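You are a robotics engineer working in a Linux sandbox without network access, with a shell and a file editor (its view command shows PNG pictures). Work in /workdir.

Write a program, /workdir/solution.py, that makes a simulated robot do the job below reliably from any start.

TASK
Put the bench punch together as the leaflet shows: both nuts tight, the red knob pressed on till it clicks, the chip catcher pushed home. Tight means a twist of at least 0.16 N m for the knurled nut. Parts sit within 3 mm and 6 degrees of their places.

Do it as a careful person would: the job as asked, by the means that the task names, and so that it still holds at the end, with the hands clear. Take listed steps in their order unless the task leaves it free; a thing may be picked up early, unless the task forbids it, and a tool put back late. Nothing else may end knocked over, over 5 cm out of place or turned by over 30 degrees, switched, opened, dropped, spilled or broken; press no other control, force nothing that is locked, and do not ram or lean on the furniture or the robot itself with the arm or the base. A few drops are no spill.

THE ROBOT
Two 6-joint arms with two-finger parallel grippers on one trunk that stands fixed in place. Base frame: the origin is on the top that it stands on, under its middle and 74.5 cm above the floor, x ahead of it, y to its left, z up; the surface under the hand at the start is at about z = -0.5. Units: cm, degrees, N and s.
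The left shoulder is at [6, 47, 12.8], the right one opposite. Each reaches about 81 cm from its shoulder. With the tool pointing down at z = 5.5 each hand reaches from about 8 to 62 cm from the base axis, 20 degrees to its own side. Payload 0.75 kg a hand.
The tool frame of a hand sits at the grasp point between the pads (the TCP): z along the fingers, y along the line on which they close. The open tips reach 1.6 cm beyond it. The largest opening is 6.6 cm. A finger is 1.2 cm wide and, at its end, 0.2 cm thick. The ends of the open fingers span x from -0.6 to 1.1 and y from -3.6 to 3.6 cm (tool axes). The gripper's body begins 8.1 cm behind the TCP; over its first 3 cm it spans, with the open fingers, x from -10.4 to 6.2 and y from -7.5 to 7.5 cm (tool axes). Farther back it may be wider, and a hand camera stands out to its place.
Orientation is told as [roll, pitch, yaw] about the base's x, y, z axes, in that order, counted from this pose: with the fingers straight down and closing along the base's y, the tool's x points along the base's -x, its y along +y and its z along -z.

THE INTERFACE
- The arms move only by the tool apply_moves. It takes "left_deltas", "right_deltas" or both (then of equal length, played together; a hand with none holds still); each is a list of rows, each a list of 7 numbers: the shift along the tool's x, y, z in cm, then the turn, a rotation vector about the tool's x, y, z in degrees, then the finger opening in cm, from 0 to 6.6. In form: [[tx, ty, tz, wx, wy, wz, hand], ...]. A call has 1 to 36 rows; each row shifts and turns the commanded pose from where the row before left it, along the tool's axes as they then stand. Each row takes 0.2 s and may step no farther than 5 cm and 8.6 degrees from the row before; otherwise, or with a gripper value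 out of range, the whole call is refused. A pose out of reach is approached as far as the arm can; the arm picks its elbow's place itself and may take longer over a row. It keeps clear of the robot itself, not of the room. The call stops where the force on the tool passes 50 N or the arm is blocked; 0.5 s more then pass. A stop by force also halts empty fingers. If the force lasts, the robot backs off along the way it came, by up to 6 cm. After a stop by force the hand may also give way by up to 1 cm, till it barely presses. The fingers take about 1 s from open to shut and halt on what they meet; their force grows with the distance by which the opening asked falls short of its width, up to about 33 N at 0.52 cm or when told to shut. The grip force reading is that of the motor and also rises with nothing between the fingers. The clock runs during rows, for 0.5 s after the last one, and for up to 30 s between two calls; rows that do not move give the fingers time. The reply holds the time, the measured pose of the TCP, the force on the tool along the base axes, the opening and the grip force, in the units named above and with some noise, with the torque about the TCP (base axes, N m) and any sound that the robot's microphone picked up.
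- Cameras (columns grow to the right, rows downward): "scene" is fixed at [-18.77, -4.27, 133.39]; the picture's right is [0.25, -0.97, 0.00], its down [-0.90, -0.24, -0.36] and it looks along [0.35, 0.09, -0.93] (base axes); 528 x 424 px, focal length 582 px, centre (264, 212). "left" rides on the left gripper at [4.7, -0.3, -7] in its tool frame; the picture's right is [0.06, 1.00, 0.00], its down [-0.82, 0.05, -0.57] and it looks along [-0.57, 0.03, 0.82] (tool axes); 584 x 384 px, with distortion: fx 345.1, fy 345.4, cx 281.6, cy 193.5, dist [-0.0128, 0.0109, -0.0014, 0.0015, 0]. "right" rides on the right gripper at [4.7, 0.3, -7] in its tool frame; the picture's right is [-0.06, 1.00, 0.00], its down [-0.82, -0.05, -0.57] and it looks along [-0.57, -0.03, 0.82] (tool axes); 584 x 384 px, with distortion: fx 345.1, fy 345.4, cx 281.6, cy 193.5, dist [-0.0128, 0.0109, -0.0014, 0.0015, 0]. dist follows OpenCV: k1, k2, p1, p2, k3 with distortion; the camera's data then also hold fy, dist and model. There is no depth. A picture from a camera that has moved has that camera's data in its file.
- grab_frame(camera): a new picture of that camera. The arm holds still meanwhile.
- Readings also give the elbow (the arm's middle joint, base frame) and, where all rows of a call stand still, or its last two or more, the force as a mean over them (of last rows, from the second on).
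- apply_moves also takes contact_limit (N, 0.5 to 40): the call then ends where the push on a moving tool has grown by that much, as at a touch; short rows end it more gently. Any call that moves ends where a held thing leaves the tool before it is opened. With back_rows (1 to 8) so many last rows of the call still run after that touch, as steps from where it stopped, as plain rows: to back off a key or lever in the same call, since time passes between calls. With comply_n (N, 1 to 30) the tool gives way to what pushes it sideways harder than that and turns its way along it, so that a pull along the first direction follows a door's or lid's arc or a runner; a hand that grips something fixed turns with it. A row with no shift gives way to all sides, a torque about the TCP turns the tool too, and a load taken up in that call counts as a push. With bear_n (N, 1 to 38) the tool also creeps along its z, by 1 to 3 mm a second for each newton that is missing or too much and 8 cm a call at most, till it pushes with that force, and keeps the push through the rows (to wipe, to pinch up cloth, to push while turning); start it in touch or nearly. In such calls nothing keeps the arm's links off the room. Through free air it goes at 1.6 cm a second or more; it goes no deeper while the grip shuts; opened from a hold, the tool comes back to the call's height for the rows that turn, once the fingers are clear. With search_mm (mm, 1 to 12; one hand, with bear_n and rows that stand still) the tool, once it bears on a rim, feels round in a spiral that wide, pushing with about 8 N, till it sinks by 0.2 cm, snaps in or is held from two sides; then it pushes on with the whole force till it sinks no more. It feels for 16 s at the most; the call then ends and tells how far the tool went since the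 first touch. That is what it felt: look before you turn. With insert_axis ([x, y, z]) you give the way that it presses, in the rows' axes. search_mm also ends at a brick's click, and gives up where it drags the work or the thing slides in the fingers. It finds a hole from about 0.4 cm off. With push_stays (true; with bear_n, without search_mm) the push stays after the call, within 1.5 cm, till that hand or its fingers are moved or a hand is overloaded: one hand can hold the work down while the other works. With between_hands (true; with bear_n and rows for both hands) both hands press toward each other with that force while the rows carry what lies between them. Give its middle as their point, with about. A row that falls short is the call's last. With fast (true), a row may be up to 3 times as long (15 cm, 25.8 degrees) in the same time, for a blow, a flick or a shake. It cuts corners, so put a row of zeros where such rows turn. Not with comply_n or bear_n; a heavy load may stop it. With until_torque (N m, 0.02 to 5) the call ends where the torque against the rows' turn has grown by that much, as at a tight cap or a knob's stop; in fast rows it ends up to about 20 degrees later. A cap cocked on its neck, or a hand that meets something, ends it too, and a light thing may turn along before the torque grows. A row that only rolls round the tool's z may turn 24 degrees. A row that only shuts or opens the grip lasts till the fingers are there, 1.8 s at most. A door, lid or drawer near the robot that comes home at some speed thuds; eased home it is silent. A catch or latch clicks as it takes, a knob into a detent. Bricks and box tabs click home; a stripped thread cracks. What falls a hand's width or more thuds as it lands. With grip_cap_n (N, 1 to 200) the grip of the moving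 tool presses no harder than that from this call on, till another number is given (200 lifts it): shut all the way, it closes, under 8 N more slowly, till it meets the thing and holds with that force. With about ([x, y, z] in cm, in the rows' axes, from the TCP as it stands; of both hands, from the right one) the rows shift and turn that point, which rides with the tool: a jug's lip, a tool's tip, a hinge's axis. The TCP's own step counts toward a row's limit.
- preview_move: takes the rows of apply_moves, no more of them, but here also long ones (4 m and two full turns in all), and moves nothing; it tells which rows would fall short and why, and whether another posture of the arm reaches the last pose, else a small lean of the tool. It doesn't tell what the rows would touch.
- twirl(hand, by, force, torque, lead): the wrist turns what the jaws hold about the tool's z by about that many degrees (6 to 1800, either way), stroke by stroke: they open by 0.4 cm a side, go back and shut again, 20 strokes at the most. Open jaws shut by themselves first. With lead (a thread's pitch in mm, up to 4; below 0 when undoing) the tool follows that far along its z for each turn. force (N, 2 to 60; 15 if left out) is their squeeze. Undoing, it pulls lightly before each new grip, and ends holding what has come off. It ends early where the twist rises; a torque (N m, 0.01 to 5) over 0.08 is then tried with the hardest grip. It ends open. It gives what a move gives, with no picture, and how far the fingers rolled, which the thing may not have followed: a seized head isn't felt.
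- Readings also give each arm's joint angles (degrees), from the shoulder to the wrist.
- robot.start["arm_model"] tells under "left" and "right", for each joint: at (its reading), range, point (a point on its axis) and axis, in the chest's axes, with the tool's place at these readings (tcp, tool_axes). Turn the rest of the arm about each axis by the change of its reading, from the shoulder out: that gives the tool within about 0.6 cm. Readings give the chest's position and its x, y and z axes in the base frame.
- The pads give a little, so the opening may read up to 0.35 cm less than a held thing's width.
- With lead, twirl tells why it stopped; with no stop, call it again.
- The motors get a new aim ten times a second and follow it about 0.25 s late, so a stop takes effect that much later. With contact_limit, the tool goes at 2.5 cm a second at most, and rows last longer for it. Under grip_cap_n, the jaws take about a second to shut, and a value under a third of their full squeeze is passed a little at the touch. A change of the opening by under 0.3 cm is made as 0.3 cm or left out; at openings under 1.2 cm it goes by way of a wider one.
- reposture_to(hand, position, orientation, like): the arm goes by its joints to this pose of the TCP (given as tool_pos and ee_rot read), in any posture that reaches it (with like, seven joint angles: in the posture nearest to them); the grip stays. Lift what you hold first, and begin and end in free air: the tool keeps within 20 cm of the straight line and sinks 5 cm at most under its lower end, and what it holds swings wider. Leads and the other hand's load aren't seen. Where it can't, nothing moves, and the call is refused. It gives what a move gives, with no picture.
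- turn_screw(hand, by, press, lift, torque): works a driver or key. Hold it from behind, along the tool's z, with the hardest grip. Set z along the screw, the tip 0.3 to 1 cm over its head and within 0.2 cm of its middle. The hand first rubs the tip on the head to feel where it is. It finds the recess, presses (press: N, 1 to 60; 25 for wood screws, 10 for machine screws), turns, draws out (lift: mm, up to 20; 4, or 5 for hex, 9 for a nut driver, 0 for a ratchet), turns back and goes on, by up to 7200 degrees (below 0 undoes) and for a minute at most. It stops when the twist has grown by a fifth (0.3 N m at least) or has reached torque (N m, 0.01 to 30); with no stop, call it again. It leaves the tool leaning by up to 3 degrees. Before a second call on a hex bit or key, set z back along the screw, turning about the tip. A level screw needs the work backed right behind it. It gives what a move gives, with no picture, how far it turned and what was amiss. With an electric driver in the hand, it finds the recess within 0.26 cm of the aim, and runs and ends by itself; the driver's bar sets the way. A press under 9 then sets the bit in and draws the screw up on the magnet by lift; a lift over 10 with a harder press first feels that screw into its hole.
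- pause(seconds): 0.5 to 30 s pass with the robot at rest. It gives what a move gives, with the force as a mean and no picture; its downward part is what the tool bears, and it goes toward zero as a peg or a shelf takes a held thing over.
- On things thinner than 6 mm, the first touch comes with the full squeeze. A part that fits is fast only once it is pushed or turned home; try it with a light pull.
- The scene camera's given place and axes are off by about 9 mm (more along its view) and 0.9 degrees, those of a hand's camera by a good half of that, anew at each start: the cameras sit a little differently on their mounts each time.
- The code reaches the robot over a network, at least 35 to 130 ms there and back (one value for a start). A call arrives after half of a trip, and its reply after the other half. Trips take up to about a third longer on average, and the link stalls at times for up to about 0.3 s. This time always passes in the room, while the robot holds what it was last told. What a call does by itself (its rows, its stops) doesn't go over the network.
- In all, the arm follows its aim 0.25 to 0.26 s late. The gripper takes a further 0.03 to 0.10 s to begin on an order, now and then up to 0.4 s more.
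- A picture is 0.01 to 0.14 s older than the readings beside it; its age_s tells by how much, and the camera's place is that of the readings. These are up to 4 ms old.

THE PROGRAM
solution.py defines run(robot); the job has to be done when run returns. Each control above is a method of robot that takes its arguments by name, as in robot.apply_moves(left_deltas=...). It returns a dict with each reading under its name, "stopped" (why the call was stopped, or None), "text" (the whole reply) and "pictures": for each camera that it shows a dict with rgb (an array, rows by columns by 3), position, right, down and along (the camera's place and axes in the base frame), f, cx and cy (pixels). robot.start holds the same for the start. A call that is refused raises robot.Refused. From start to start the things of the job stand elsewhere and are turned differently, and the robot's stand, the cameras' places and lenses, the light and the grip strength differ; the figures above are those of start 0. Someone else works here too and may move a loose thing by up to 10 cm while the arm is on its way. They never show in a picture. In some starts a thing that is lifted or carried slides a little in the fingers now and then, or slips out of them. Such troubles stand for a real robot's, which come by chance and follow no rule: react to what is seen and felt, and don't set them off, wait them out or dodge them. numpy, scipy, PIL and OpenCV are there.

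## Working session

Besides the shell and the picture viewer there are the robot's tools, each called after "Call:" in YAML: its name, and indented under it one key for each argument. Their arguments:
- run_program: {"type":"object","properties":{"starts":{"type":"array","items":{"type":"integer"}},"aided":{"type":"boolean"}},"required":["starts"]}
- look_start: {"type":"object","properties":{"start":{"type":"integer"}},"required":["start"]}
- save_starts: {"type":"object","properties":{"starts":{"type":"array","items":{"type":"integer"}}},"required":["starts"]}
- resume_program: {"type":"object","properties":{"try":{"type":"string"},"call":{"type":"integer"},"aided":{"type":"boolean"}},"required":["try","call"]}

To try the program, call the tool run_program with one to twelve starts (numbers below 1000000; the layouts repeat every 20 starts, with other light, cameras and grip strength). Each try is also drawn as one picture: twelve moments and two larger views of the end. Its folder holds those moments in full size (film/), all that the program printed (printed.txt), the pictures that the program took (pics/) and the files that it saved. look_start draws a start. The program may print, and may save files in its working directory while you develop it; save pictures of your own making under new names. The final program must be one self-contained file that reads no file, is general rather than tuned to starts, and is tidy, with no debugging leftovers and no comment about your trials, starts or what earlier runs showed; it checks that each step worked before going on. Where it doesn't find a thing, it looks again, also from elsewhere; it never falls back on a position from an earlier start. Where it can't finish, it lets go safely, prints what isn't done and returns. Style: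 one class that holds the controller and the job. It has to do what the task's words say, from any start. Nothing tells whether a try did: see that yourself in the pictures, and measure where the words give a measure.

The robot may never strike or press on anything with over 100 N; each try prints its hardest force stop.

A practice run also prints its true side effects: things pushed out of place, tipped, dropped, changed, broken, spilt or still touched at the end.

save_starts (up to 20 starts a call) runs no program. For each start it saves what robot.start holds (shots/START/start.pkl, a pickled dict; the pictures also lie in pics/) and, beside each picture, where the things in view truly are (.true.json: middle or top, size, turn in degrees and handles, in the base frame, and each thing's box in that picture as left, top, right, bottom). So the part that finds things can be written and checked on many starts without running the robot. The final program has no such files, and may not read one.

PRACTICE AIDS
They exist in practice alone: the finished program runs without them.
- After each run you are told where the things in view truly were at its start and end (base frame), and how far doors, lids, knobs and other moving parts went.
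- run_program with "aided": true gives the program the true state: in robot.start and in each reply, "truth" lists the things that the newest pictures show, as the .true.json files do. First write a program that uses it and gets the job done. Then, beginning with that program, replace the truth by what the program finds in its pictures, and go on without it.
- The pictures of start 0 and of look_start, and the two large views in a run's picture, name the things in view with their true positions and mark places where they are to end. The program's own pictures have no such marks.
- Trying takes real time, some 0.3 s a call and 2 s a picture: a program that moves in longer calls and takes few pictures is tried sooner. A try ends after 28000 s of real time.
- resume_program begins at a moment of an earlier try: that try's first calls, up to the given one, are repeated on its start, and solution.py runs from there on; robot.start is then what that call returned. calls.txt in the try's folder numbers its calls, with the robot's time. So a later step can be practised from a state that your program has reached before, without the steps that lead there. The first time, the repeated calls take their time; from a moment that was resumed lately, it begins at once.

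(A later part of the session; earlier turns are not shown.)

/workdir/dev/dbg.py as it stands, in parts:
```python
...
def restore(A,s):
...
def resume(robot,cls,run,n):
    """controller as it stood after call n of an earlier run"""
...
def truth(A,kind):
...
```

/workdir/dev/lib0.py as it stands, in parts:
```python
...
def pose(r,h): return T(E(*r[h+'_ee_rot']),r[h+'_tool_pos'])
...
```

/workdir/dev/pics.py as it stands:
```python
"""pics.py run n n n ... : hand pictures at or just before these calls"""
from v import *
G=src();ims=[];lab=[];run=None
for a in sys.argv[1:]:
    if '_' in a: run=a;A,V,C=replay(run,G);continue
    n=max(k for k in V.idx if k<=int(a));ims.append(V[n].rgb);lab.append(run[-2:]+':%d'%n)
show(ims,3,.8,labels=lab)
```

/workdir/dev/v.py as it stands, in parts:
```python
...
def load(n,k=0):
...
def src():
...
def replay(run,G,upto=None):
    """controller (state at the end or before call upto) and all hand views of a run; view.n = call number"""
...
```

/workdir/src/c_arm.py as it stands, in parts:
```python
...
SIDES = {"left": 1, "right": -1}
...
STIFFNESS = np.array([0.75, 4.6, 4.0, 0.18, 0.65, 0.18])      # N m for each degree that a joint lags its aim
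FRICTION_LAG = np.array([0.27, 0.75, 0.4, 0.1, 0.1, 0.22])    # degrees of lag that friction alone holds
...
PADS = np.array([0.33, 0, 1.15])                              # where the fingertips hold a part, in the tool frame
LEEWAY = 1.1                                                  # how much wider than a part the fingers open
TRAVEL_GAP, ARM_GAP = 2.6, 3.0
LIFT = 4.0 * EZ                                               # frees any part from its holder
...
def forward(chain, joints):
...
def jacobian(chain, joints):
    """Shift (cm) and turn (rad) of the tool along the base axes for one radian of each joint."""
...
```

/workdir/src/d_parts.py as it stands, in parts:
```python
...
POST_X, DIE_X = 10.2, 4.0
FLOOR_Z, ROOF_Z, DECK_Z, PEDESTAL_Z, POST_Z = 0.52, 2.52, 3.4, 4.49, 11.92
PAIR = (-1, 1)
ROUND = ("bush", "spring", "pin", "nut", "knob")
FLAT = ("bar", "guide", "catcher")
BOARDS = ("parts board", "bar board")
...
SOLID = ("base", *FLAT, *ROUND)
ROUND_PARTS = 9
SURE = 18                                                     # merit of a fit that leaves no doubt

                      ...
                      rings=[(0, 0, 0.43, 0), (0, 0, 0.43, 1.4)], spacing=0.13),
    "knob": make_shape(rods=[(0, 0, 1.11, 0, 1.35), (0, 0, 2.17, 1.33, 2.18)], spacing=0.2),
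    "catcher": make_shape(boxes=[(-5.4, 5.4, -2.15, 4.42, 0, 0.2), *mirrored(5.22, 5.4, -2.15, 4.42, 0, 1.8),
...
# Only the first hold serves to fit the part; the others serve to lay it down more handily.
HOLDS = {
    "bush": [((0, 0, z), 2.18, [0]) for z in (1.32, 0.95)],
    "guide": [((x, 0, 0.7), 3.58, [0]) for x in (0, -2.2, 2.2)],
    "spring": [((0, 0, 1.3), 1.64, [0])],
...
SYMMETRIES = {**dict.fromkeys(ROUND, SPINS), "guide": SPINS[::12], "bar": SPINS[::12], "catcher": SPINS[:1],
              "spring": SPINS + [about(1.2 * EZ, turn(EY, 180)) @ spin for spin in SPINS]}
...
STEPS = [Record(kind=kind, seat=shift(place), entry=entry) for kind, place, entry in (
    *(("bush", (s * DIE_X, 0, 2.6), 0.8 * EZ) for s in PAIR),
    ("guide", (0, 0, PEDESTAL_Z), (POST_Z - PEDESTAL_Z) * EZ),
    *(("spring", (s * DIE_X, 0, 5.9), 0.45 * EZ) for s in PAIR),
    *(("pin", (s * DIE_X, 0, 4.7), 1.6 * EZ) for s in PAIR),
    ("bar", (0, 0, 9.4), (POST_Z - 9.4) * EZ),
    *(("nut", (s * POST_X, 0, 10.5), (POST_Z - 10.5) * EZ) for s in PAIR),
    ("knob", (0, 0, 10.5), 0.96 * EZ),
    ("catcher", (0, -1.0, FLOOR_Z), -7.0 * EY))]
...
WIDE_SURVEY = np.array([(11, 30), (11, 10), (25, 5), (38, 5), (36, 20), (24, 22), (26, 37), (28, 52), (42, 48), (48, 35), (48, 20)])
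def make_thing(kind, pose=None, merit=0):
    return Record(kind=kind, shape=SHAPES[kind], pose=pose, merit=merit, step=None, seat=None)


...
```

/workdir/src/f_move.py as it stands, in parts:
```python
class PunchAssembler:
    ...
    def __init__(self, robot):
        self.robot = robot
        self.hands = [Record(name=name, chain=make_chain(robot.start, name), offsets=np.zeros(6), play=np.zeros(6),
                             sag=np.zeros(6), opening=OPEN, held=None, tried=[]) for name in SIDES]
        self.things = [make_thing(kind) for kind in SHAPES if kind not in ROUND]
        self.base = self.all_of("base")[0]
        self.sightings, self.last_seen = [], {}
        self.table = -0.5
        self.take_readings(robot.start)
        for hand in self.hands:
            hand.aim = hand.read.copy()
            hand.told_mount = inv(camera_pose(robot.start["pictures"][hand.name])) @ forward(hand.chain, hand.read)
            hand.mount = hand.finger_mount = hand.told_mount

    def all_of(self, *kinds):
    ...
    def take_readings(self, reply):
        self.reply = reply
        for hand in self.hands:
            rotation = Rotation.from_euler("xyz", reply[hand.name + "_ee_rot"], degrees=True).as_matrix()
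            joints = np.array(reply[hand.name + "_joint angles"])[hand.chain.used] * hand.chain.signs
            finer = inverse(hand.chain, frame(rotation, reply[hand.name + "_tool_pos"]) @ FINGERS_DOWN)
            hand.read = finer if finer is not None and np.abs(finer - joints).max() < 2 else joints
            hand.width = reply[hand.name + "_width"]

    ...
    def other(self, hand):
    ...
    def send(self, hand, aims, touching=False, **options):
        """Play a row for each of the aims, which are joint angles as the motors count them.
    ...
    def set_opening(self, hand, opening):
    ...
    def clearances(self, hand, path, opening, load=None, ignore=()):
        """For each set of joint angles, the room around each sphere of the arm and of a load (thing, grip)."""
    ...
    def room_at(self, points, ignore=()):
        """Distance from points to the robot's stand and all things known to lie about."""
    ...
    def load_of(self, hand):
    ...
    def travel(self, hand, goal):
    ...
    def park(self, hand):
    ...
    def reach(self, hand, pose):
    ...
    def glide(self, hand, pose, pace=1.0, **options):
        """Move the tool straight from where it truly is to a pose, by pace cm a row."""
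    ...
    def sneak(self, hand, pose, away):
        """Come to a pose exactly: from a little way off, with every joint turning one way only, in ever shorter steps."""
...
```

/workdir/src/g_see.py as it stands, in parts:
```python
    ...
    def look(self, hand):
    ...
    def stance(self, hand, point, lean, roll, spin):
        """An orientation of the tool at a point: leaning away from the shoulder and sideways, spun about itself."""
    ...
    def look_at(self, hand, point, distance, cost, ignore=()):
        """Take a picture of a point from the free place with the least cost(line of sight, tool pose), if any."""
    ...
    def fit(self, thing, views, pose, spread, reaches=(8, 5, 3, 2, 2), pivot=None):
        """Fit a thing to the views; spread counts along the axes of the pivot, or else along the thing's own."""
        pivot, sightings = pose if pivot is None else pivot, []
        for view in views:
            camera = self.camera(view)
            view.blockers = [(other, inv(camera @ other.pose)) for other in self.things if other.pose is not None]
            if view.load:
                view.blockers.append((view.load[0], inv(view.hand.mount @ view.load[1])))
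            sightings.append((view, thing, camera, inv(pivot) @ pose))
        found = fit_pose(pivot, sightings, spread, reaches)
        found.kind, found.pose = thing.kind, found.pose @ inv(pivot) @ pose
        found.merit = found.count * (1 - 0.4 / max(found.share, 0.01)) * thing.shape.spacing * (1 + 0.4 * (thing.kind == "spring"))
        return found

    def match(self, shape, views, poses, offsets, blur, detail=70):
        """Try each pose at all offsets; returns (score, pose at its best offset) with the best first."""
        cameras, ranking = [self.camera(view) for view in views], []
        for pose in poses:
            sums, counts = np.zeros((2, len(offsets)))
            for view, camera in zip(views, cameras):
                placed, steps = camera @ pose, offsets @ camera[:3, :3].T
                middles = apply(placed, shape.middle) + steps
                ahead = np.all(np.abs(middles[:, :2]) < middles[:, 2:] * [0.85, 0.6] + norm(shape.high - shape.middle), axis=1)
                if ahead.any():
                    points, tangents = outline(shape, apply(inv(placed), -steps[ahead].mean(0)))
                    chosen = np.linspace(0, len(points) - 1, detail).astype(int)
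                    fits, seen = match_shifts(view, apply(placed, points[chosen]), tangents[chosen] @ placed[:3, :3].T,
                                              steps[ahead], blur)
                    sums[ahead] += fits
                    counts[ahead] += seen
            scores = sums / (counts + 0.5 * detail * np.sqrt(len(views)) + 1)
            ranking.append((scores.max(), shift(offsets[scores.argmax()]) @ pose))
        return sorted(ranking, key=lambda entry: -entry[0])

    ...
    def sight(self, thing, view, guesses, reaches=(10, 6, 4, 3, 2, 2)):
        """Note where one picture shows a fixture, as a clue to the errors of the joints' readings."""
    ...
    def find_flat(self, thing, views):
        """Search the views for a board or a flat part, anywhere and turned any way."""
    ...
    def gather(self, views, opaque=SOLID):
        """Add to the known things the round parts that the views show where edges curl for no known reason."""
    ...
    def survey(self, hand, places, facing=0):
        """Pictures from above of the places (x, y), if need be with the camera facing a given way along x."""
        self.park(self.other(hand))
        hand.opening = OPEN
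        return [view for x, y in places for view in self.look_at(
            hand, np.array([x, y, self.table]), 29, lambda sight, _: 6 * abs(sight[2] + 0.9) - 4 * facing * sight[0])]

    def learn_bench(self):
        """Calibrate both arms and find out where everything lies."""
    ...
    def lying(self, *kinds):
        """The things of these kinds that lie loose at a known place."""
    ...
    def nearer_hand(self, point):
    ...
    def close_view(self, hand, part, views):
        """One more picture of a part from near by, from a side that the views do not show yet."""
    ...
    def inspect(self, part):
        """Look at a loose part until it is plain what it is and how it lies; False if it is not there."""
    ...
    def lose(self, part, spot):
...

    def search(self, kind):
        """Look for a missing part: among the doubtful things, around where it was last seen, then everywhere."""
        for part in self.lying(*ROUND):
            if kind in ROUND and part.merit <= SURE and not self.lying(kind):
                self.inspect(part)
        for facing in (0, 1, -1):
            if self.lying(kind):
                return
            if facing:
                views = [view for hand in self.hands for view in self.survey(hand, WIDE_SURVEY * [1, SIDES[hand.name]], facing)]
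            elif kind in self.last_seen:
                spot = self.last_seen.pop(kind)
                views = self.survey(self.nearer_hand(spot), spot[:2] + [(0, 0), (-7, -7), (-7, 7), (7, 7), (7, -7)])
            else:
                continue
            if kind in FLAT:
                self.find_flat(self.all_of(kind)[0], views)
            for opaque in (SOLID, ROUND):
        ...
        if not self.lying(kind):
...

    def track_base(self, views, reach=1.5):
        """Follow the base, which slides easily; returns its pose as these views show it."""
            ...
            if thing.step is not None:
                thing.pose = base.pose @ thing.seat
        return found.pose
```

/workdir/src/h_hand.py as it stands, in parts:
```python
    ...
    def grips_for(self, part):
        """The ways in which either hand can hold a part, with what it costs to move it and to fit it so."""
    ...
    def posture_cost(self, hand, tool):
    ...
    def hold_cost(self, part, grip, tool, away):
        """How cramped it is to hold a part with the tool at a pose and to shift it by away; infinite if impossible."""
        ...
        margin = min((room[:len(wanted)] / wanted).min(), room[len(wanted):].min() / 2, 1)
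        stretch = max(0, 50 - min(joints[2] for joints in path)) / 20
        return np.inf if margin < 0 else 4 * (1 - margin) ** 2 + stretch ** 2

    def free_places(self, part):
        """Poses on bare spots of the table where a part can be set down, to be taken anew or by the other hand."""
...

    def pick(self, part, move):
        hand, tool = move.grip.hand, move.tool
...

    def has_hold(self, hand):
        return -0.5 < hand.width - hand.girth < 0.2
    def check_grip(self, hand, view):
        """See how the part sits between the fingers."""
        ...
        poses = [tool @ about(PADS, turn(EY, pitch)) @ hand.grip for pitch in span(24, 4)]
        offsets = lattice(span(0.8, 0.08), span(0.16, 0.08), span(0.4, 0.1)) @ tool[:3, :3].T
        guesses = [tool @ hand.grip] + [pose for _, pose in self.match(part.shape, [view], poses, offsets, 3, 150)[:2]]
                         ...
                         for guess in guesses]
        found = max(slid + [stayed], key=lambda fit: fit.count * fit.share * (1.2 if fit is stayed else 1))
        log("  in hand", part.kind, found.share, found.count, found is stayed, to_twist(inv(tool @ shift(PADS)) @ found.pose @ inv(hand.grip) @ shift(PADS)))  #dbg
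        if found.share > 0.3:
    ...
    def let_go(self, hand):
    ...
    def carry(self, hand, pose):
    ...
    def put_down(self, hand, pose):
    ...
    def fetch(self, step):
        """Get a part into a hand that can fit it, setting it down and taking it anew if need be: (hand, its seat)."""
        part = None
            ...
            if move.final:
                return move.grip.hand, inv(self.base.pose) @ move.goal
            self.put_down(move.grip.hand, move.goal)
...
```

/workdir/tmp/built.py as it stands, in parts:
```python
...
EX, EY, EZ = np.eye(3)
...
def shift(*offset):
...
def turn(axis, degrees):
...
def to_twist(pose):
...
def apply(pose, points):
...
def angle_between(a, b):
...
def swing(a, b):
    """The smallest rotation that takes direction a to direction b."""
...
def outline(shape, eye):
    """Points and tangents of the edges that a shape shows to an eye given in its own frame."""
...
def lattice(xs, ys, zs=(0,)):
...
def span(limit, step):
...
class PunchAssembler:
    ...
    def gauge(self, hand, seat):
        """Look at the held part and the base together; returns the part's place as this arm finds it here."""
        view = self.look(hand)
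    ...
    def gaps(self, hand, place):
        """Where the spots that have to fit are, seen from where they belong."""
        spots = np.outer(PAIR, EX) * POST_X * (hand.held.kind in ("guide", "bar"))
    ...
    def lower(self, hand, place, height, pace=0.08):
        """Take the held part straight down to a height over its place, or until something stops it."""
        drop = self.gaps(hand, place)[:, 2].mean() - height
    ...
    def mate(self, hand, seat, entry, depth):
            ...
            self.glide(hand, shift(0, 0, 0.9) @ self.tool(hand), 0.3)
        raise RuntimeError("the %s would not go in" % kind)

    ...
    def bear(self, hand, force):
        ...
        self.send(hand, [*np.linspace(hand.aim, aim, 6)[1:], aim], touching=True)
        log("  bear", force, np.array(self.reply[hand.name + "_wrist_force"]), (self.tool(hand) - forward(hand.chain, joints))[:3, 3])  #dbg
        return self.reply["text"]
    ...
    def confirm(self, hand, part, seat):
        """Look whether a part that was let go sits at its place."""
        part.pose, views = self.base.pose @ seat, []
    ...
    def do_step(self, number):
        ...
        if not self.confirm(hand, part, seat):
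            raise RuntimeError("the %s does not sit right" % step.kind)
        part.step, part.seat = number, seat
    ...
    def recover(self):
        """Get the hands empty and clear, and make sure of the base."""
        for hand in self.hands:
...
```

```bash
cd /workdir && python3 - <<'E'
def sub(f,a,b,n=1):
    s=open(f).read();assert a in s,(f,a);open(f,'w').write(s.replace(a,b))
g='src/g_see.py'
sub(g,"""                if ahead.any():
                    points, tangents = outline(shape, apply(inv(placed), -steps[ahead].mean(0)))
                    chosen""","""                if not ahead.any():
                    continue
                points, tangents = outline(shape, apply(inv(placed), -steps[ahead].mean(0)))
                if len(points):
                    chosen""")
sub(g,"""        return [view for x, y in places for view in self.look_at(
            hand, np.array([x, y, self.table]), 29, lambda sight, _: 6 * abs(sight[2] + 0.9) - 4 * facing * sight[0])]
""","""        return [view for x, y in places for view in self.look_at(
            hand, np.array([x, y, self.table]), 29, lambda sight, _: 6 * abs(sight[2] + 0.9) - 4 * facing * sight[0],
            self.all_of(*BOARDS, *SOLID))]
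""")
s=open(g).read()
a=s.index("    def search(self, kind):");b=s.index("    def track_base(")
s=s[:a]+'''    def missing(self, kind):
        """How many of the parts of a kind that are still to be fitted lie at no known place."""
        return sum(STEPS[number].kind == kind for number in self.open_steps()) - len(self.lying(kind))

    def comb(self, kind, views):
        """Search the views for a missing part, and take a closer look at doubtful things."""
        if kind in FLAT:
            return self.find_flat(self.all_of(kind)[0], views)
        for opaque in (SOLID, ROUND):
            if self.missing(kind) > 0:
                self.gather(views, opaque)
                self.clear_doubts(kind)

    def clear_doubts(self, kind):
        for part in self.lying(*ROUND):
            if kind in ROUND and part.merit <= SURE and self.missing(kind) > 0:
                self.inspect(part)

    def search(self, kind):
        """Look for a missing part: around where it was last seen, among the doubtful things, then everywhere."""
        spot = self.last_seen.pop(kind, None)
        if spot is not None and self.missing(kind) > 0:
            self.comb(kind, self.survey(self.nearer_hand(spot), spot[:2] + [(0, 0), (-7, -7), (-7, 7), (7, 7), (7, -7)]))
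        if not self.lying(kind):
            self.clear_doubts(kind)
        for facing in (1, -1):
            if not self.lying(kind):
                self.comb(kind, [view for hand in self.hands
                                 for view in self.survey(hand, WIDE_SURVEY * [1, SIDES[hand.name]], facing)])
        if not self.lying(kind):
            raise RuntimeError("no %s was found" % kind)

'''+s[b:]
s=s.replace("thing.pose = base.pose @ thing.seat","thing.pose = base.pose @ STEPS[thing.step].seat")
open(g,'w').write(s)

d='src/d_parts.py'
sub(d,", step=None, seat=None)",", step=None)")
sub(d,"""HOLDS = {
""","""HOLDS = {
    "base": [((s * 10.9, 0.495, 4.3), 4.95, [0, 180]) for s in PAIR],
""")
sub(d,"""*(("nut", (s * POST_X, 0, 10.5), (POST_Z - 10.5) * EZ) for s in PAIR),""","""*(("nut", (s * POST_X, 0, 10.7), (POST_Z - 10.7) * EZ) for s in PAIR),""")

f='src/f_move.py'
sub(f,"""        self.sightings, self.last_seen = [], {}
""","""        self.sightings, self.last_seen, self.heard = [], {}, ""
""")
sub(f,"""        self.reply = reply
""","""        self.reply = reply
        self.heard += str(reply.get("heard", ""))
""")
s=open(f).read()
s+='''
    def roll(self, hand, angle, pace, **options):
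        """Turn the wrist alone to an angle, by pace degrees a row."""
        rows = int(abs(angle - hand.aim[5]) / pace) + 1
        return self.send(hand, np.linspace(hand.aim, np.r_[hand.aim[:5], angle], rows + 1)[1:], True, **options)

    def bear(self, hand, force):
        """Push with the fingertips by a force (N, base axes), by aiming the soft joints beyond where they are."""
        joints = self.joints(hand)
        wrench = np.r_[force, np.cross(self.tool(hand)[:3, :3] @ PADS, force)] / 100
        lag = wrench @ jacobian(hand.chain, joints) / STIFFNESS
        aim = hand.read + hand.sag + lag + np.clip(lag, -FRICTION_LAG, FRICTION_LAG)
        self.send(hand, [*np.linspace(hand.aim, aim, 5)[1:], aim], touching=True)
        log("  bear", force, np.array(self.reply[hand.name + "_wrist_force"]), (self.tool(hand) - forward(hand.chain, joints))[:3, 3])  #dbg
'''
open(f,'w').write(s)

h='src/h_hand.py'
sub(h,"""        stretch = max(0, 50 - min(joints[2] for joints in path)) / 20
        return np.inf if margin < 0 else 4 * (1 - margin) ** 2 + stretch ** 2
""","""        stretch = max(0, 55 - min(joints[2] for joints in path)) / 20
        return np.inf if margin < 0 else 4 * (1 - margin) ** 2 + stretch ** 2 + 20 * max(0, stretch - 1)

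    def handiest(self, part, options, away):
        \"\"\"Of some ways (grip, tool pose) to hold a part, the one with the easiest posture and the most room.\"\"\"
        best = (np.inf, None)
        for cost, grip, tool in sorted(((self.posture_cost(grip.hand, tool), grip, tool) for grip, tool in options),
                                       key=lambda option: option[0]):
            if cost < best[0]:
                best = min(best, (cost + self.hold_cost(part, grip, tool, away), (grip, tool)), key=lambda option: option[0])
        if best[1] is None:
            raise RuntimeError("there is no room for the hand at the %s" % part.kind)
        return best[1]

    def best_turned(self, hand, poses, away):
        \"\"\"Of some poses for the held part, turned in any way that leaves it looking the same, the handiest.\"\"\"
        grip = Record(hand=hand, width=hand.girth)
        tools = [tool for pose in poses for tool in pose @ SYMMETRIES[hand.held.kind] @ inv(hand.grip)]
        return self.handiest(hand.held, [(grip, tool) for tool in tools], away)[1] @ hand.grip
""")
s=open(h).read()
a=s.index("    def pick(self");b=s.index("    def has_hold(")
s=s[:a]+'''    def grasp(self, part, grip, tool):
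        hand = grip.hand
        hand.tried.append(self.reach(hand, tool))
        hand.girth, hand.opening = grip.width, grip.width + LEEWAY
        self.travel(hand, self.reach(hand, tool @ shift(0, 0, -3)))
        found = self.fit(part, [self.look(hand)], part.pose, [0.2, 0.2, 0.02, 0.2, 0.2, 0.1 if part.kind in ROUND else 1],
                         (10, 6, 4, 2, 2), tool @ shift(PADS))
        log("  before grip", found.share, found.count, to_twist(inv(tool) @ found.pose @ inv(part.pose) @ tool))  #dbg
        if found.share < 0.3:
            raise RuntimeError("the %s is no longer where it was seen" % part.kind)
        tool = found.pose @ inv(part.pose) @ tool
        self.sneak(hand, tool, -1.5 * tool[:3, 2])
        self.set_opening(hand, 0)
        log("  gripped", part.kind, hand.width, hand.girth)  #dbg
        hand.held, hand.grip, part.pose = part, inv(self.tool(hand)) @ tool @ grip.pose, None
        if not self.has_hold(hand):
            self.let_go(hand)
            raise RuntimeError("the fingers missed the %s" % part.kind)
        return hand

    def pick(self, part, move):
        self.park(self.other(move.grip.hand))
        hand = self.grasp(part, move.grip, move.tool)
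        self.glide(hand, shift(LIFT) @ self.tool(hand), 0.4)
        self.check_grip(hand, self.look(hand))

'''+s[b:]
s=s.replace("span(0.16, 0.08), span(0.4, 0.1)) @ tool","span(0.16, 0.08), span(0.9, 0.1)) @ tool")
s=s.replace("""        found = max(slid + [stayed], key=lambda fit: fit.count * fit.share * (1.2 if fit is stayed else 1))
""","""        trust = 0.2 if part.kind == "spring" else 0.07
        found = max(slid + [stayed], key=lambda fit: fit.share * (fit.count > 0.7 * stayed.count) + trust * (fit is stayed))
""")
s=s.replace('''setting it down and taking it anew if need be: (hand, its seat)."""''','''setting it down and taking it anew if need be."""''')
s=s.replace("return move.grip.hand, inv(self.base.pose) @ move.goal","return move.grip.hand")
open(h,'w').write(s)
E
cat > src/i_job.py <<'E'

    # ------------------------------------------------------------------------ fitting parts

    def gauge(self, hand, seat):
        """Look at the held part and the base together; returns the part's place as this arm finds it here."""
        view = self.look(hand)
        self.check_grip(hand, view)
        view.load = self.load_of(hand)
        return self.track_base([view]) @ seat

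    def gaps(self, hand, place):
        """Where the spots that have to fit are, seen from where they belong."""
        spots = np.outer(PAIR, EX) * POST_X if hand.held.kind in ("guide", "bar") else np.zeros((1, 3))
        return apply(inv(place) @ self.tool(hand) @ hand.grip, spots) - spots

    def height(self, hand, place):
        return self.gaps(hand, place)[:, 2].max()

    def lower(self, hand, place, height, pace=0.08):
        """Take the held part straight down to a height over its place, or until something stops it."""
        drop = self.gaps(hand, place)[:, 2].mean() - height
        self.glide(hand, shift(-drop * place[:3, 2]) @ self.tool(hand), pace, touching=True)
        log("  down", height, self.gaps(hand, place))  #dbg

    def mate(self, hand, seat, entry):
        """Offer the held part up to its hole or post, a little differently each time, until it sinks in."""
        kind = hand.held.kind
        depth, hover = {"nut": (0.2, 1.8), "pin": (0.5, 3.6)}.get(kind, (0.4, 1.8))
        self.carry(hand, self.base.pose @ seat @ shift(0, 0, entry + hover))
        place = self.gauge(hand, seat)
        if kind == "pin":
            self.sneak(hand, place @ shift(0, 0, entry + 2.4) @ inv(hand.grip), 0.6 * EZ)
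            self.lower(hand, place, entry + 1.2)
        for attempt in range(12):
            aside = turn(EZ, 137 * attempt)[:3, 0] * 0.03 * np.sqrt(attempt)
            self.sneak(hand, place @ shift(aside + (entry + 0.4) * EZ) @ inv(hand.grip), (0.6 if kind == "pin" else 1.0) * EZ)
            log("  hover", attempt, self.gaps(hand, place) - entry * EZ)  #dbg
            self.lower(hand, place, entry - 0.8)
            if entry - depth - 0.1 < self.height(hand, place) < entry:
                self.lower(hand, place, entry - 1.2, 0.2)
            place = self.gauge(hand, seat)
            log("  seen", self.gaps(hand, place) - entry * EZ, dbg.truth(self, kind))  #dbg
            if self.height(hand, place) < entry - depth:
                return place
            self.glide(hand, shift(0, 0, 0.9) @ self.tool(hand), 0.3)
        raise RuntimeError("the %s would not go in" % kind)

    def slide_down(self, hand, seat, place):
        """Take a part that has entered down to its place; where it binds, ease it back and set it level."""
        for attempt in range(16):
            height = self.height(hand, place)
            if height < 0.3:
                return
            self.glide(hand, place @ shift(0, 0, max(height - 1.2, -0.35)) @ inv(hand.grip), 0.2, touching=True)
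            log("  slide", self.gaps(hand, place))  #dbg
            if self.height(hand, place) > max(0.3, height - 0.4):
                place = self.gauge(hand, seat)
                log("  bound", self.gaps(hand, place), to_twist(inv(place) @ self.tool(hand) @ hand.grip), dbg.truth(self, hand.held.kind))  #dbg
                if self.height(hand, place) > 0.3:
                    rock = turn(turn(EZ, 137 * attempt)[:3, 0] * [1, hand.held.kind in ROUND, 0], 1.5)
                    self.glide(hand, place @ shift(0, 0, self.height(hand, place) + 0.3) @ rock @ inv(hand.grip), 0.1, touching=True)
                    place = self.gauge(hand, seat)
        raise RuntimeError("the %s sticks" % hand.held.kind)

    def set_spring(self, hand, seat, entry):
        self.carry(hand, self.base.pose @ shift(0, 0, entry + 1.8) @ seat)
        place = self.gauge(hand, seat)
        for _ in range(3):
            self.sneak(hand, shift(0, 0, entry + 0.35) @ place @ inv(hand.grip), EZ)
            if norm(self.gaps(hand, place)[0, :2]) < 0.07:
                break
        self.glide(hand, shift(0, 0, -0.25) @ place @ inv(hand.grip), 0.08, touching=True)
        log("  down", self.gaps(hand, place)[0])  #dbg

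    def twist(self, hand):
        return self.tool(hand)[:3, 2] @ self.reply[hand.name + "_moment"] * -1

    def screw_down(self, hand, seat, place):
        """Turn the nut down its thread stroke by stroke, until it stands a twist well over that asked for."""
        friction = None
        for _ in range(14):
            self.bear(hand, -5 * EZ)
            stuck = not self.roll(hand, 160, 9, until_torque=0.12)
            for _ in range(8 * (stuck and friction is not None)):
                self.bear(hand, -8 * EZ) if _ == 0 else None
                self.roll(hand, hand.aim[5] + 1.2, 1)
                log("  twist", self.twist(hand), friction, hand.aim[5], hand.read[5], self.gaps(hand, place))  #dbg
                if self.twist(hand) > friction + 1.8 * TIGHT:
                    return self.bear(hand, 0 * EZ)
            self.bear(hand, 0 * EZ)
            self.check_grip(hand, self.look(hand))
            log("  stroke", self.gaps(hand, place), dbg.truth(self, "nut"))  #dbg
            nut = self.tool(hand) @ hand.grip
            self.set_opening(hand, hand.girth + 1.6)
            self.roll(hand, -168, 23)
            friction = abs(self.twist(hand))
            upright = swing(self.tool(hand)[:3, 2], -EZ) @ self.tool(hand)
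            error = apply(upright, PADS * [0.1, 1, 1]) - apply(nut, 0.9 * EZ)
            log("  back", error, friction)  #dbg
            if norm(error * [1, 1, 0.5]) > 0.15:
                self.sneak(hand, shift(-error) @ upright, 0.6 * EZ)
            self.set_opening(hand, 0)
            hand.grip = inv(self.tool(hand)) @ nut
            if not self.has_hold(hand):
                break
        raise RuntimeError("the nut did not come tight")

    def draw_near(self, step):
        """Slide the base a little if no arm reaches over a step's place with its fingers straight down."""
        def spare(pose):
            return max(hand.chain.upper + hand.chain.fore
                       - norm(apply(pose @ step.seat, (5 + hand.chain.hand) * EZ) - hand.chain.shoulder) for hand in self.hands)

        base = self.base
        if spare(base.pose) > 1.3:
            return
        own, feet = [base] + [thing for thing in self.things if thing.step is not None], base.shape.points[::8]
        moves = sorted(lattice(span(3, 0.5), span(3, 0.5), span(16, 2)), key=lambda move: (
            norm(move / [5, 5, 30]) + max(0, 2.5 - spare(shift(move[:2], 0) @ base.pose @ turn(EZ, move[2]))) ** 2))
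        goal = max((shift(x, y, 0) @ base.pose @ turn(EZ, yaw) for x, y, yaw in moves[:60]),
                   key=lambda pose: min(self.room_at(apply(pose, feet), own).min(), 0.5))
        grip, tool = self.handiest(base, [(grip, base.pose @ inv(grip.pose)) for grip in self.grips_for(base)],
                                   (goal - base.pose)[:3, 3])
        log("draw", spare(base.pose), spare(goal), to_twist(inv(base.pose) @ goal), grip.hand.name)  #dbg
        self.park(self.other(grip.hand))
        hand = self.grasp(base, grip, tool)
        self.glide(hand, goal @ inv(hand.grip), 0.15, touching=True)
        self.let_go(hand)
        self.track_base(self.survey(hand, [base.pose[:2, 3]]), 4)

    def press_home(self, hand, knob):
        """Press on the knob with the shut fingers, harder and harder, until it clicks."""
        top = apply(knob.pose, knob.shape.high[2] * EZ)
        tools = [shift(top) @ self.stance(hand, top, lean, 0, spin) @ shift(-TIPS)
                 for lean in range(0, 31, 5) for spin in range(-150, 151, 30)]
        _, tool = self.handiest(knob, [(Record(hand=hand, width=0), tool) for tool in tools], 2 * EZ)
        self.travel(hand, self.reach(hand, shift(0, 0, 2) @ tool))
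        self.set_opening(hand, 0)
        self.sneak(hand, shift(0, 0, 0.4) @ tool, EZ)
        self.glide(hand, shift(0, 0, -0.4) @ tool, 0.1, touching=True)
        for force in (10, 18, 24, 28, 32, 36, 40):
            if not self.clicked():
                self.bear(hand, -force * EZ)
        self.bear(hand, 0 * EZ)
        self.glide(hand, shift(0, 0, 2.5) @ tool, 0.3)

    def clicked(self):
        return "snap" in self.heard or "click" in self.heard

    def slide_in(self, hand, seat, entry):
        self.carry(hand, self.base.pose @ seat @ shift(0, -entry - 1.5, 1.8))
        place = self.gauge(hand, seat)
        self.sneak(hand, place @ shift(0, -entry - 0.7, 0.4) @ inv(hand.grip), EZ)
        self.lower(hand, place, -0.1)
        for y in (-6, -5, -3, -1, 0, 0.7, 1.4):
            self.glide(hand, place @ shift(0, y, 0) @ inv(hand.grip), 0.2, touching=True)
            place = self.gauge(hand, seat)
            log("  slid", y, to_twist(inv(place) @ self.tool(hand) @ hand.grip), np.array(self.reply[hand.name + "_wrist_force"]), dbg.truth(self, "catcher"))  #dbg

    # ------------------------------------------------------------------------ the job

    def confirm(self, hand, part, seat):
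        """Look whether a part that was let go sits at its place."""
        part.pose, views = self.base.pose @ seat, []
        for _ in range(3):
            views += self.close_view(hand, part, views)
            place = self.track_base(views) @ seat
            found = self.fit(part, views, place, [0.2] * 3 + [5, 5, 2 if part.kind in FLAT else 0.01])
            off = norm(apply(found.pose - place, part.shape.middle))
            log("confirm", part.kind, found.share, found.count, off, to_twist(inv(place) @ found.pose), dbg.truth(self, part.kind))  #dbg
            if len(views) > 1 and found.share > 0.45 and off < 0.3 and angle_between(found.pose[:3, 2], place[:3, 2]) < 6:
                return True
        return False

    def do_step(self, number):
        step = STEPS[number]
        if step.kind == "nut":
            self.draw_near(step)
        hand = self.fetch(step)
        part, entry, self.heard = hand.held, norm(step.entry), ""
        seat = inv(self.base.pose) @ self.best_turned(hand, [self.base.pose @ step.seat], self.base.pose[:3, :3] @ step.entry + 1.8 * EZ)
        if step.kind == "spring":
            self.set_spring(hand, seat, entry)
        elif step.kind == "catcher":
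            self.slide_in(hand, seat, entry)
        else:
            (self.screw_down if step.kind == "nut" else self.slide_down)(hand, seat, self.mate(hand, seat, entry))
        self.let_go(hand)
        if step.kind == "knob":
            self.press_home(hand, part)
        if not self.confirm(hand, part, seat):
            raise RuntimeError("the %s does not sit right" % step.kind)
        part.step = number
        for hand in self.hands:
            hand.tried = []
        log("DONE", number, step.kind)  #dbg

    def recover(self):
        """Get the hands empty and clear, and make sure of the base."""
        for hand in self.hands:
            part = hand.held
            if part and hand.width < hand.girth / 3:
                hand.held = None
                self.lose(part, self.tool(hand)[:3, 3])
            if self.clearances(hand, [self.joints(hand)], hand.width, self.load_of(hand)).min() < 1:
                self.glide(hand, shift(LIFT) @ self.tool(hand), 0.4)
            if hand.held:
                self.put_down(hand, self.best_turned(hand, self.free_places(part), LIFT))
        hand = self.nearer_hand(self.base.pose[:3, 3])
        self.track_base(self.survey(hand, [self.base.pose[:2, 3]]), 12)

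    def open_steps(self):
        return [number for number in range(len(STEPS)) if all(thing.step != number for thing in self.things)]

    def work(self):
        failures = [0] * len(STEPS)
        while self.open_steps() and max(failures) < 4:
            number = self.open_steps()[0]
            try:
                if failures[number]:
                    self.recover()
                self.do_step(number)
            except (RuntimeError, self.robot.Refused) as trouble:
                log("TROUBLE", number, trouble)  #dbg
                failures[number] += 1

    def assemble(self):
        self.learn_bench()
        self.work()
        for hand in self.hands:
            self.park(hand)
E
python3 - <<'E'
s=open('/workdir/src/c_arm.py').read()
s=s.replace("LEEWAY = 1.1 ","TIPS = np.array([0.38, 0, 1.55])\nLEEWAY = 1.1 ")
open('/workdir/src/c_arm.py','w').write(s)
s=open('/workdir/src/d_parts.py').read()
s=s.replace("SURE = 18 ","TIGHT = 0.16                                                  # N m\nSURE = 18 ")
open('/workdir/src/d_parts.py','w').write(s)
E
cat > dev/x_nut.py <<'E'
import traceback
def run(robot):
    A=dbg.resume(robot,PunchAssembler,'013_start35',572)
    try:
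        h=A.hands[0]
        for k in A.hands: k.tried=[]
        f=A.fetch;A.fetch=lambda s:h;d=A.draw_near;A.draw_near=lambda s:0
        A.do_step(8);A.fetch=f
        for n in (10,11):
            try: A.do_step(n)
            except RuntimeError as e: log('TROUBLE',e)
    except Exception: log(traceback.format_exc());print('EXC')
E
python3 build.py dev x_nut
```

```text
1643 lines
```

Call:
resume_program:
  try: "013_start35"
  call: 572
  aided: true

```text
start 35: the program ran to its end; ended at 1627 s after 136 calls; force stops 0; side effects: none; picture: runs/019_start35/film.png
truly, at the start (base frame, cm): bench punch base middle [28.5, 3.1, 5.3], turned 178.0 degrees; chip catcher middle [23.9, 34.1, 1.1], turned -25.0 degrees; guide block middle [42.0, 29.5, 2.1], turned -90.0 degrees; press bar middle [34.4, 29.5, 2.2], turned -90.0 degrees; die bush middle [37.4, -14.9, 1.0], turned 87.0 degrees; punch spring middle [22.9, -20.6, 1.4], turned -83.0 degrees; cutter pin middle [37.6, -20.8, 2.5], turned -39.0 degrees; die bush middle [18.9, -20.8, 1.0], turned 23.0 degrees; punch spring middle [34.2, -29.3, 1.4], turned 6.0 degrees; cutter pin middle [39.4, -26.5, 2.5], turned 22.0 degrees; knurled nut middle [29.8, -13.5, 0.3], turned 13.0 degrees; knurled nut middle [18.0, -27.0, 0.4], turned -27.0 degrees; palm knob middle [25.2, 13.5, 1.1], turned -14.0 degrees; punch parts board middle [32.3, -23.0, 1.2], turned -90.0 degrees; punch bar board middle [32.2, 29.5, 0.3], turned -90.0 degrees; punch leaflet middle [57.2, 1.5, 12.6], turned -90.0 degrees
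truly, at the end (base frame, cm): bench punch base middle [28.5, 3.4, 5.3], turned 179.0 degrees; chip catcher middle [24.2, 33.9, 1.1], turned -25.0 degrees; guide block middle [28.4, 3.5, 4.9], turned -1.0 degrees; press bar middle [28.5, 3.4, 9.9], turned -1.0 degrees; punch spring middle [32.5, 3.3, 6.5], turned -99.0 degrees; punch spring middle [24.4, 3.5, 6.5], turned 53.0 degrees; knurled nut middle [38.7, 3.2, 10.8], turned 60.0 degrees; knurled nut middle [39.0, -12.6, 0.1], turned -109.0 degrees; palm knob middle [28.5, 3.3, 11.5], turned 26.0 degrees; punch bar board middle [32.2, 29.5, 0.3], turned -90.0 degrees; punch parts board middle [32.3, -23.1, 1.2], turned -90.0 degrees; punch leaflet middle [57.2, 1.5, 12.6], turned -90.0 degrees
```

```bash
cd /workdir && cat runs/019_start35/log.txt | cut -c1-190 | grep -vE "in hand nut|bear \[-?0.00 -?0.00 (-5|0)" | sed 's/ base \[.*//'
```

```text
 574  1330    1   base 0.78 64.81 True [0.06 0.01 0.00 -0.01 0.03 -0.08]
 578  1337    1     sneak 3 [-0.07 0.02 0.03] [-0.05 0.15 0.21 -0.01 0.01 0.04]
 578  1337    1   hover 0 [-0.04 -0.07 0.43]
 579  1341    1   down 0.42 [-0.04 0.00 0.82]
 580  1341    1   base 0.82 57.62 True [-0.01 -0.07 0.01 -0.06 0.04 0.06]
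 580  1341    1   seen [0.02 -0.02 -0.40] TRUE [-10.20 0.26 12.20]t0 y50
 584  1350    1   stroke [-0.04 0.03 0.77] TRUE [-10.20 0.26 12.10]t0 y-88
 586  1355    1   back [0.24 -0.31 -0.69] 0.07
 590  1362    1     sneak 3 [-0.02 -0.02 -0.03] [-0.08 0.15 0.32 -0.14 0.29 -0.06]
 596  1377    2   stroke [-0.03 0.00 0.65] TRUE [-10.20 0.26 12.00]t0 y-55
 598  1382    2   back [0.16 -0.19 -0.41] 0.11
 602  1389    2     sneak 3 [-0.13 0.01 -0.14] [-0.05 0.35 0.91 -0.14 0.60 -0.24]
 608  1406    2   stroke [-0.07 0.01 0.52] TRUE [-10.20 0.26 11.90]t0 y-20
 610  1411    2   back [-0.14 0.04 -0.01] 0.06
 616  1426    2   stroke [-0.06 0.02 0.42] TRUE [-10.20 0.26 11.80]t0 y13
 618  1431    2   back [-0.05 0.12 0.03] 0.10
 624  1446    2   stroke [-0.06 0.01 0.32] TRUE [-10.20 0.26 11.70]t0 y44
 626  1452    2   back [-0.20 0.35 -0.50] 0.10
 630  1459    2     sneak 3 [0.09 -0.13 0.12] [-0.02 0.17 0.08 -0.04 0.50 -0.08]
 636  1474    2   stroke [-0.05 0.03 0.20] TRUE [-10.20 0.26 11.50]t0 y78
 638  1479    2   back [0.32 -0.34 0.10] 0.11
 642  1486    2     sneak 3 [0.02 -0.05 0.12] [0.11 0.20 0.14 0.33 0.27 -0.02]
 648  1501    3   stroke [-0.04 0.01 0.09] TRUE [-10.20 0.26 11.40]t0 y112
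 650  1506    3   back [0.10 -0.18 0.40] 0.05
 654  1513    3     sneak 3 [-0.05 -0.09 0.10] [-0.12 0.57 0.86 0.05 0.87 -0.50]
 657  1516    3   >> apply_moves stopped in row 7 (left hand): the torque grew by the amount asked; the commanded pose is now the measured one stopped in row 7 (left hand): the torque grew b
 658  1521    3   bear [-0.00 -0.00 -8.00] [3.90 -4.60 4.60] [-0.01 -0.00 0.00]
 659  1522    3   twist 0.12 0.05 -112.99 -114.58 [-0.20 0.08 0.09]
 660  1523    3   twist 0.37 0.05 -111.79 -113.70 [-0.20 0.08 0.09]
 665  1529    3   base 0.98 193.54 True [0.10 -0.17 -0.02 0.18 0.00 0.99]
 665  1529    3 confirm nut 0.85 109.29 0.11 [0.03 0.06 0.08 -0.44 0.00 0.00] TRUE [-10.20 0.24 11.40]t0 y60
 667  1532    3   base 0.70 227.57 True [-0.01 -0.01 -0.06 0.21 -0.12 0.03]
 667  1532    3 confirm nut 0.81 210.36 0.13 [0.00 0.04 0.11 -1.25 0.72 0.00] TRUE [-10.20 0.24 11.40]t0 y60
 667  1532    3 DONE 8 nut
 671  1541    4 inspect knob 2 knob 0.70 14.19 tilt 52.67 [25.19 14.80 0.25] [0.06 0.03 -0.04]
 671  1541    7 plan knob 2.07 l5:1.6 l49:1.7 [28.46 4.29]
 674  1554    7   before grip 0.50 66.47 [-0.04 -0.07 -0.00 -0.03 -0.01 0.01]
 678  1561    7     sneak 3 [-0.01 0.04 -0.03] [-0.08 -0.03 0.12 0.24 0.09 0.47]
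 679  1563    7   gripped knob 4.22 4.36
 681  1566    7   in hand knob 0.73 67.44 True [0.20 -0.05 -0.02 0.25 3.30 -0.13]
 683  1572    7   in hand knob 0.67 61.54 True [-0.04 0.06 0.12 -1.20 0.62 0.72]
 683  1572    7   base 0.46 3.24 True [0.01 0.01 -0.00 -0.00 0.00 -0.01]
 688  1581    7     sneak 3 [-0.00 0.15 -0.12] [0.13 -0.05 0.06 -1.43 -0.18 -1.28]
 688  1581    7   hover 0 [-0.16 0.04 0.28]
 689  1585    7   down 0.16 [-0.14 0.18 0.30]
 690  1585    7   in hand knob 0.73 69.67 True [-0.05 0.03 0.08 -0.33 -0.13 0.20]
 690  1585    8   base 0.84 35.94 False [-1.47 0.88 -0.04 -0.08 -0.05 -0.05]
 690  1585    8   seen [-1.29 -0.98 -0.64] TRUE [-0.10 -0.10 12.20]t4 y-16
 691  1588    8   slide [0.20 -1.24 0.57]
 692  1588    8   in hand knob 0.57 50.54 False [0.20 -0.12 -0.87 0.70 -5.22 -0.46]
 692  1588    8   base 0.41 2.89 True [-0.01 -0.02 -0.00 0.01 -0.00 0.03]
 692  1588    8   bound [-0.45 -1.35 0.89] [-0.45 -1.35 0.89 -1.12 -5.85 -1.87] TRUE [-0.20 0.70 12.60]t7 y-18
 694  1592    8   in hand knob 0.59 46.30 False [0.11 -0.02 0.58 0.90 15.22 -0.56]
 694  1592    8   base 0.21 8.75 True [-0.04 0.01 0.01 0.04 0.01 0.03]
 694  1592    8 TROUBLE the base is not where it was
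 698  1603    9 inspect catcher 2 catcher 0.57 20.81 tilt 1.69 [23.26 34.16 0.05] [-0.05 -0.16 -0.14]
 698  1603    9 plan catcher 0.63 l9:1.7 l9:0.2 [30.10 7.26]
 701  1617   10   before grip 0.57 63.98 [-0.31 0.02 0.00 -0.05 0.04 0.52]
 705  1624   10     sneak 3 [0.00 0.10 -0.09] [0.08 -0.08 0.33 0.20 0.39 0.04]
 706  1625   10   gripped catcher 2.32 2.36
 707  1625   10   >> apply_moves stopped in row 5 (left hand): the held thing left the tool; the commanded pose is now the measured one stopped in row 5 (left hand): the held thing left the 
 708  1627   10 TROUBLE the catcher has slipped
```

```bash
cd /workdir && grep -n "left the" runs/*/log.txt | cut -c1-130; ls runs/019_start35/film; cd dev && python3 pics.py 019_start35 674 683 690 696 698 701
```

```text
runs/013_start33/log.txt:82: 153   347   61   >> apply_moves stopped in row 7 (left hand): the held thing left the tool; the comma
runs/016_start35/log.txt:12: 584  1345    1   >> apply_moves stopped in row 8 (left hand): the held thing left the tool; the comma
runs/019_start35/log.txt:86: 707  1625   10   >> apply_moves stopped in row 5 (left hand): the held thing left the tool; the comma
00_1323s.png
01_1323s.png
02_1403s.png
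03_1403s.png
04_1403s.png
05_1479s.png
06_1479s.png
07_1558s.png
08_1558s.png
09_1558s.png
10_1627s.png
11_1627s.png
```

View /workdir/tmp/a.png

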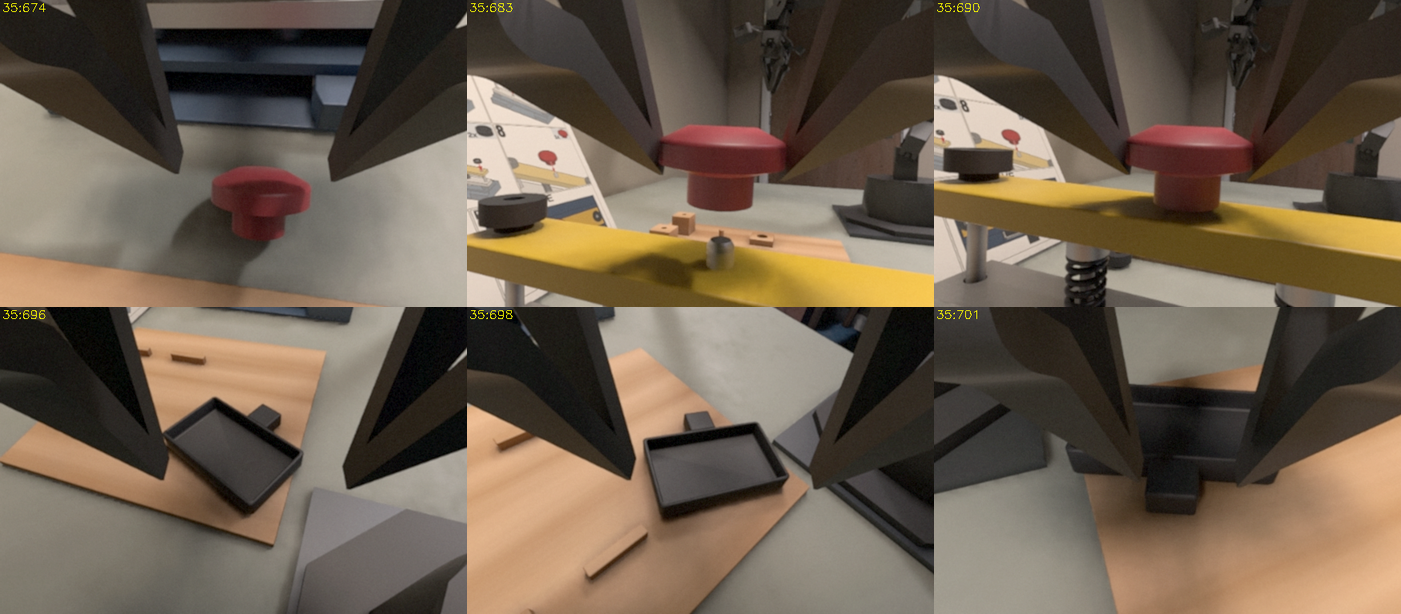

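```bash
cd /workdir && python3 - <<'E'
import json
T=json.load(open('shots/0/pics/000_scene.true.json'))
T=T if isinstance(T,list) else T.get('things',T)
for t in T:
    if 'knob' in t['name']: print(t)
def sub(f,a,b,n=1):
    s=open(f).read();assert a in s,(f,a);open(f,'w').write(s.replace(a,b))
g='src/g_see.py'
sub(g,"""            sightings.append((view, thing, camera, inv(pivot) @ pose))
""","""            sightings.append((view, thing, camera, inv(pivot) @ pose))
            if thing is self.base:
                sightings += [(view, rider, camera, inv(pivot) @ pose @ STEPS[rider.step].seat)
                              for rider in self.all_of("guide", "bar") if rider.step is not None]
""")
E
cat > dev/t_base.py <<'E'
from v import *
import dbg
G=src();globals().update(G)
run=sys.argv[1]
A,V,C=replay(run,G)
for n in map(int,sys.argv[2:]):
    c,f=V.idx[n];S=pickle.loads(c['state']);dbg.restore(A,S);view=V[n];view.load=A.load_of(view.hand)
    try:A.track_base([view])
    except RuntimeError as e: print(e)
E
cd dev; python3 t_base.py 019_start35 574 580 665 683 690 692 694;  python3 t_base.py 013_start35 177 211 315 321
```

```text
{'name': 'palm knob', 'centre': [26.6, 29.7, 1.6], 'size': [4.4, 4.4, 2.7], 'yaw': 29.0, 'tilt': 0, 'foot_top_z': [0.3, 3.0], 'box': [165, 201, 183, 218]}
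   0     0    1   base 0.70 178.88 True [0.06 -0.01 0.09 -0.47 0.04 0.10]
   0     0    1   base 0.76 166.84 True [-0.01 -0.09 0.13 -0.62 0.25 0.27]
   0     0    1   base 0.73 344.46 True [0.09 -0.16 0.05 0.08 -0.07 0.96]
   0     0    1   base 0.77 138.71 True [-0.15 -0.10 0.09 -0.13 0.14 0.38]
   0     0    2   base 0.92 202.30 True [0.15 -0.24 0.21 0.22 0.04 0.07]
   0     0    2   base 0.29 59.87 True [0.01 -0.00 0.06 0.11 0.03 0.05]
the base is not where it was
   0     0    2   base 0.22 54.82 True [-0.02 -0.00 -0.01 0.10 -0.02 -0.03]
the base is not where it was
   0     0    1   base 0.68 105.17 True [-0.10 -0.09 0.04 0.06 -0.14 -0.48]
   0     0    1   base 0.68 198.03 True [0.09 -0.08 0.10 0.18 -0.27 -0.20]
   0     0    1   base 1.00 29.00 True [-0.00 0.14 0.01 -0.02 -0.05 0.46]
   0     0    1   base 1.00 36.00 True [-0.01 -0.02 0.01 -0.05 0.03 0.18]
```

```bash
cd /workdir && python3 - <<'E'
def sub(f,a,b,n=1):
    s=open(f).read();assert a in s,(f,a);open(f,'w').write(s.replace(a,b))
d='src/d_parts.py'
sub(d,"(0, 0, 2.17, 1.33, 2.18)], spacing=0.2)","(0, 0, 2.17, 1.33, 2.18)], rings=[(0, 0, 1.27, 2.7)], spacing=0.2)")
sub(d,'("bar", (0, 0, 9.4), (POST_Z - 9.4) * EZ)','("bar", (0, 0, 9.5), (POST_Z - 9.5) * EZ)')
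sub(d,'("knob", (0, 0, 10.5), 0.96 * EZ)','("knob", (0, 0, 10.65), 0.9 * EZ)')
sub(d,'(s * DIE_X, 0, 4.7), 1.6 * EZ)','(s * DIE_X, 0, 4.8), 1.5 * EZ)')
sub('dev/x_nut.py',"        A.do_step(8);","        A.screw_down=lambda h,s,p:A.roll(h,150,8);c=A.confirm;A.confirm=lambda *a:True\n        A.do_step(8);A.confirm=c;")
E
grep -h "confirm pin\|confirm spring" runs/013_start35/log.txt | cut -c17-120
python3 build.py dev x_nut
```

```text
confirm spring 0.74 90.52 0.27 [0.10 -0.16 0.22 0.32 -4.53 0.00] TRUE [-4.10 0.10 7.20]t0 base [-0.18 -0
confirm spring 0.73 148.32 0.08 [-0.01 -0.04 -0.07 -0.02 0.39 -0.00] TRUE [-4.10 0.12 7.20]t0 base [-0.3
confirm spring 0.74 92.06 0.16 [-0.04 -0.05 0.13 -0.59 -2.12 -0.00] TRUE [-4.10 0.10 7.20]t0 [4.00 -0.01
confirm spring 0.66 163.96 0.29 [-0.05 -0.16 0.23 0.19 0.03 0.00] TRUE [-4.10 0.09 7.20]t0 [4.00 0.01 7.
confirm pin 0.87 98.87 0.24 [0.16 -0.08 0.12 -0.04 0.70 -0.00] TRUE [-4.00 -0.00 7.10]t0 base [-0.17 -0.
confirm pin 0.65 147.41 0.22 [0.07 0.01 0.21 0.09 -0.13 -0.00] TRUE [-4.00 0.02 7.10]t0 base [-0.29 -0.3
confirm pin 0.88 99.14 0.15 [0.07 0.02 0.12 -0.22 0.43 -0.00] TRUE [-4.00 0.01 7.10]t0 [4.01 -0.21 7.10]
confirm pin 0.58 131.95 0.15 [0.18 -0.03 0.03 -0.19 -0.75 -0.00] TRUE [-4.00 -0.01 7.10]t0 [4.01 -0.19 7
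1647 lines
```

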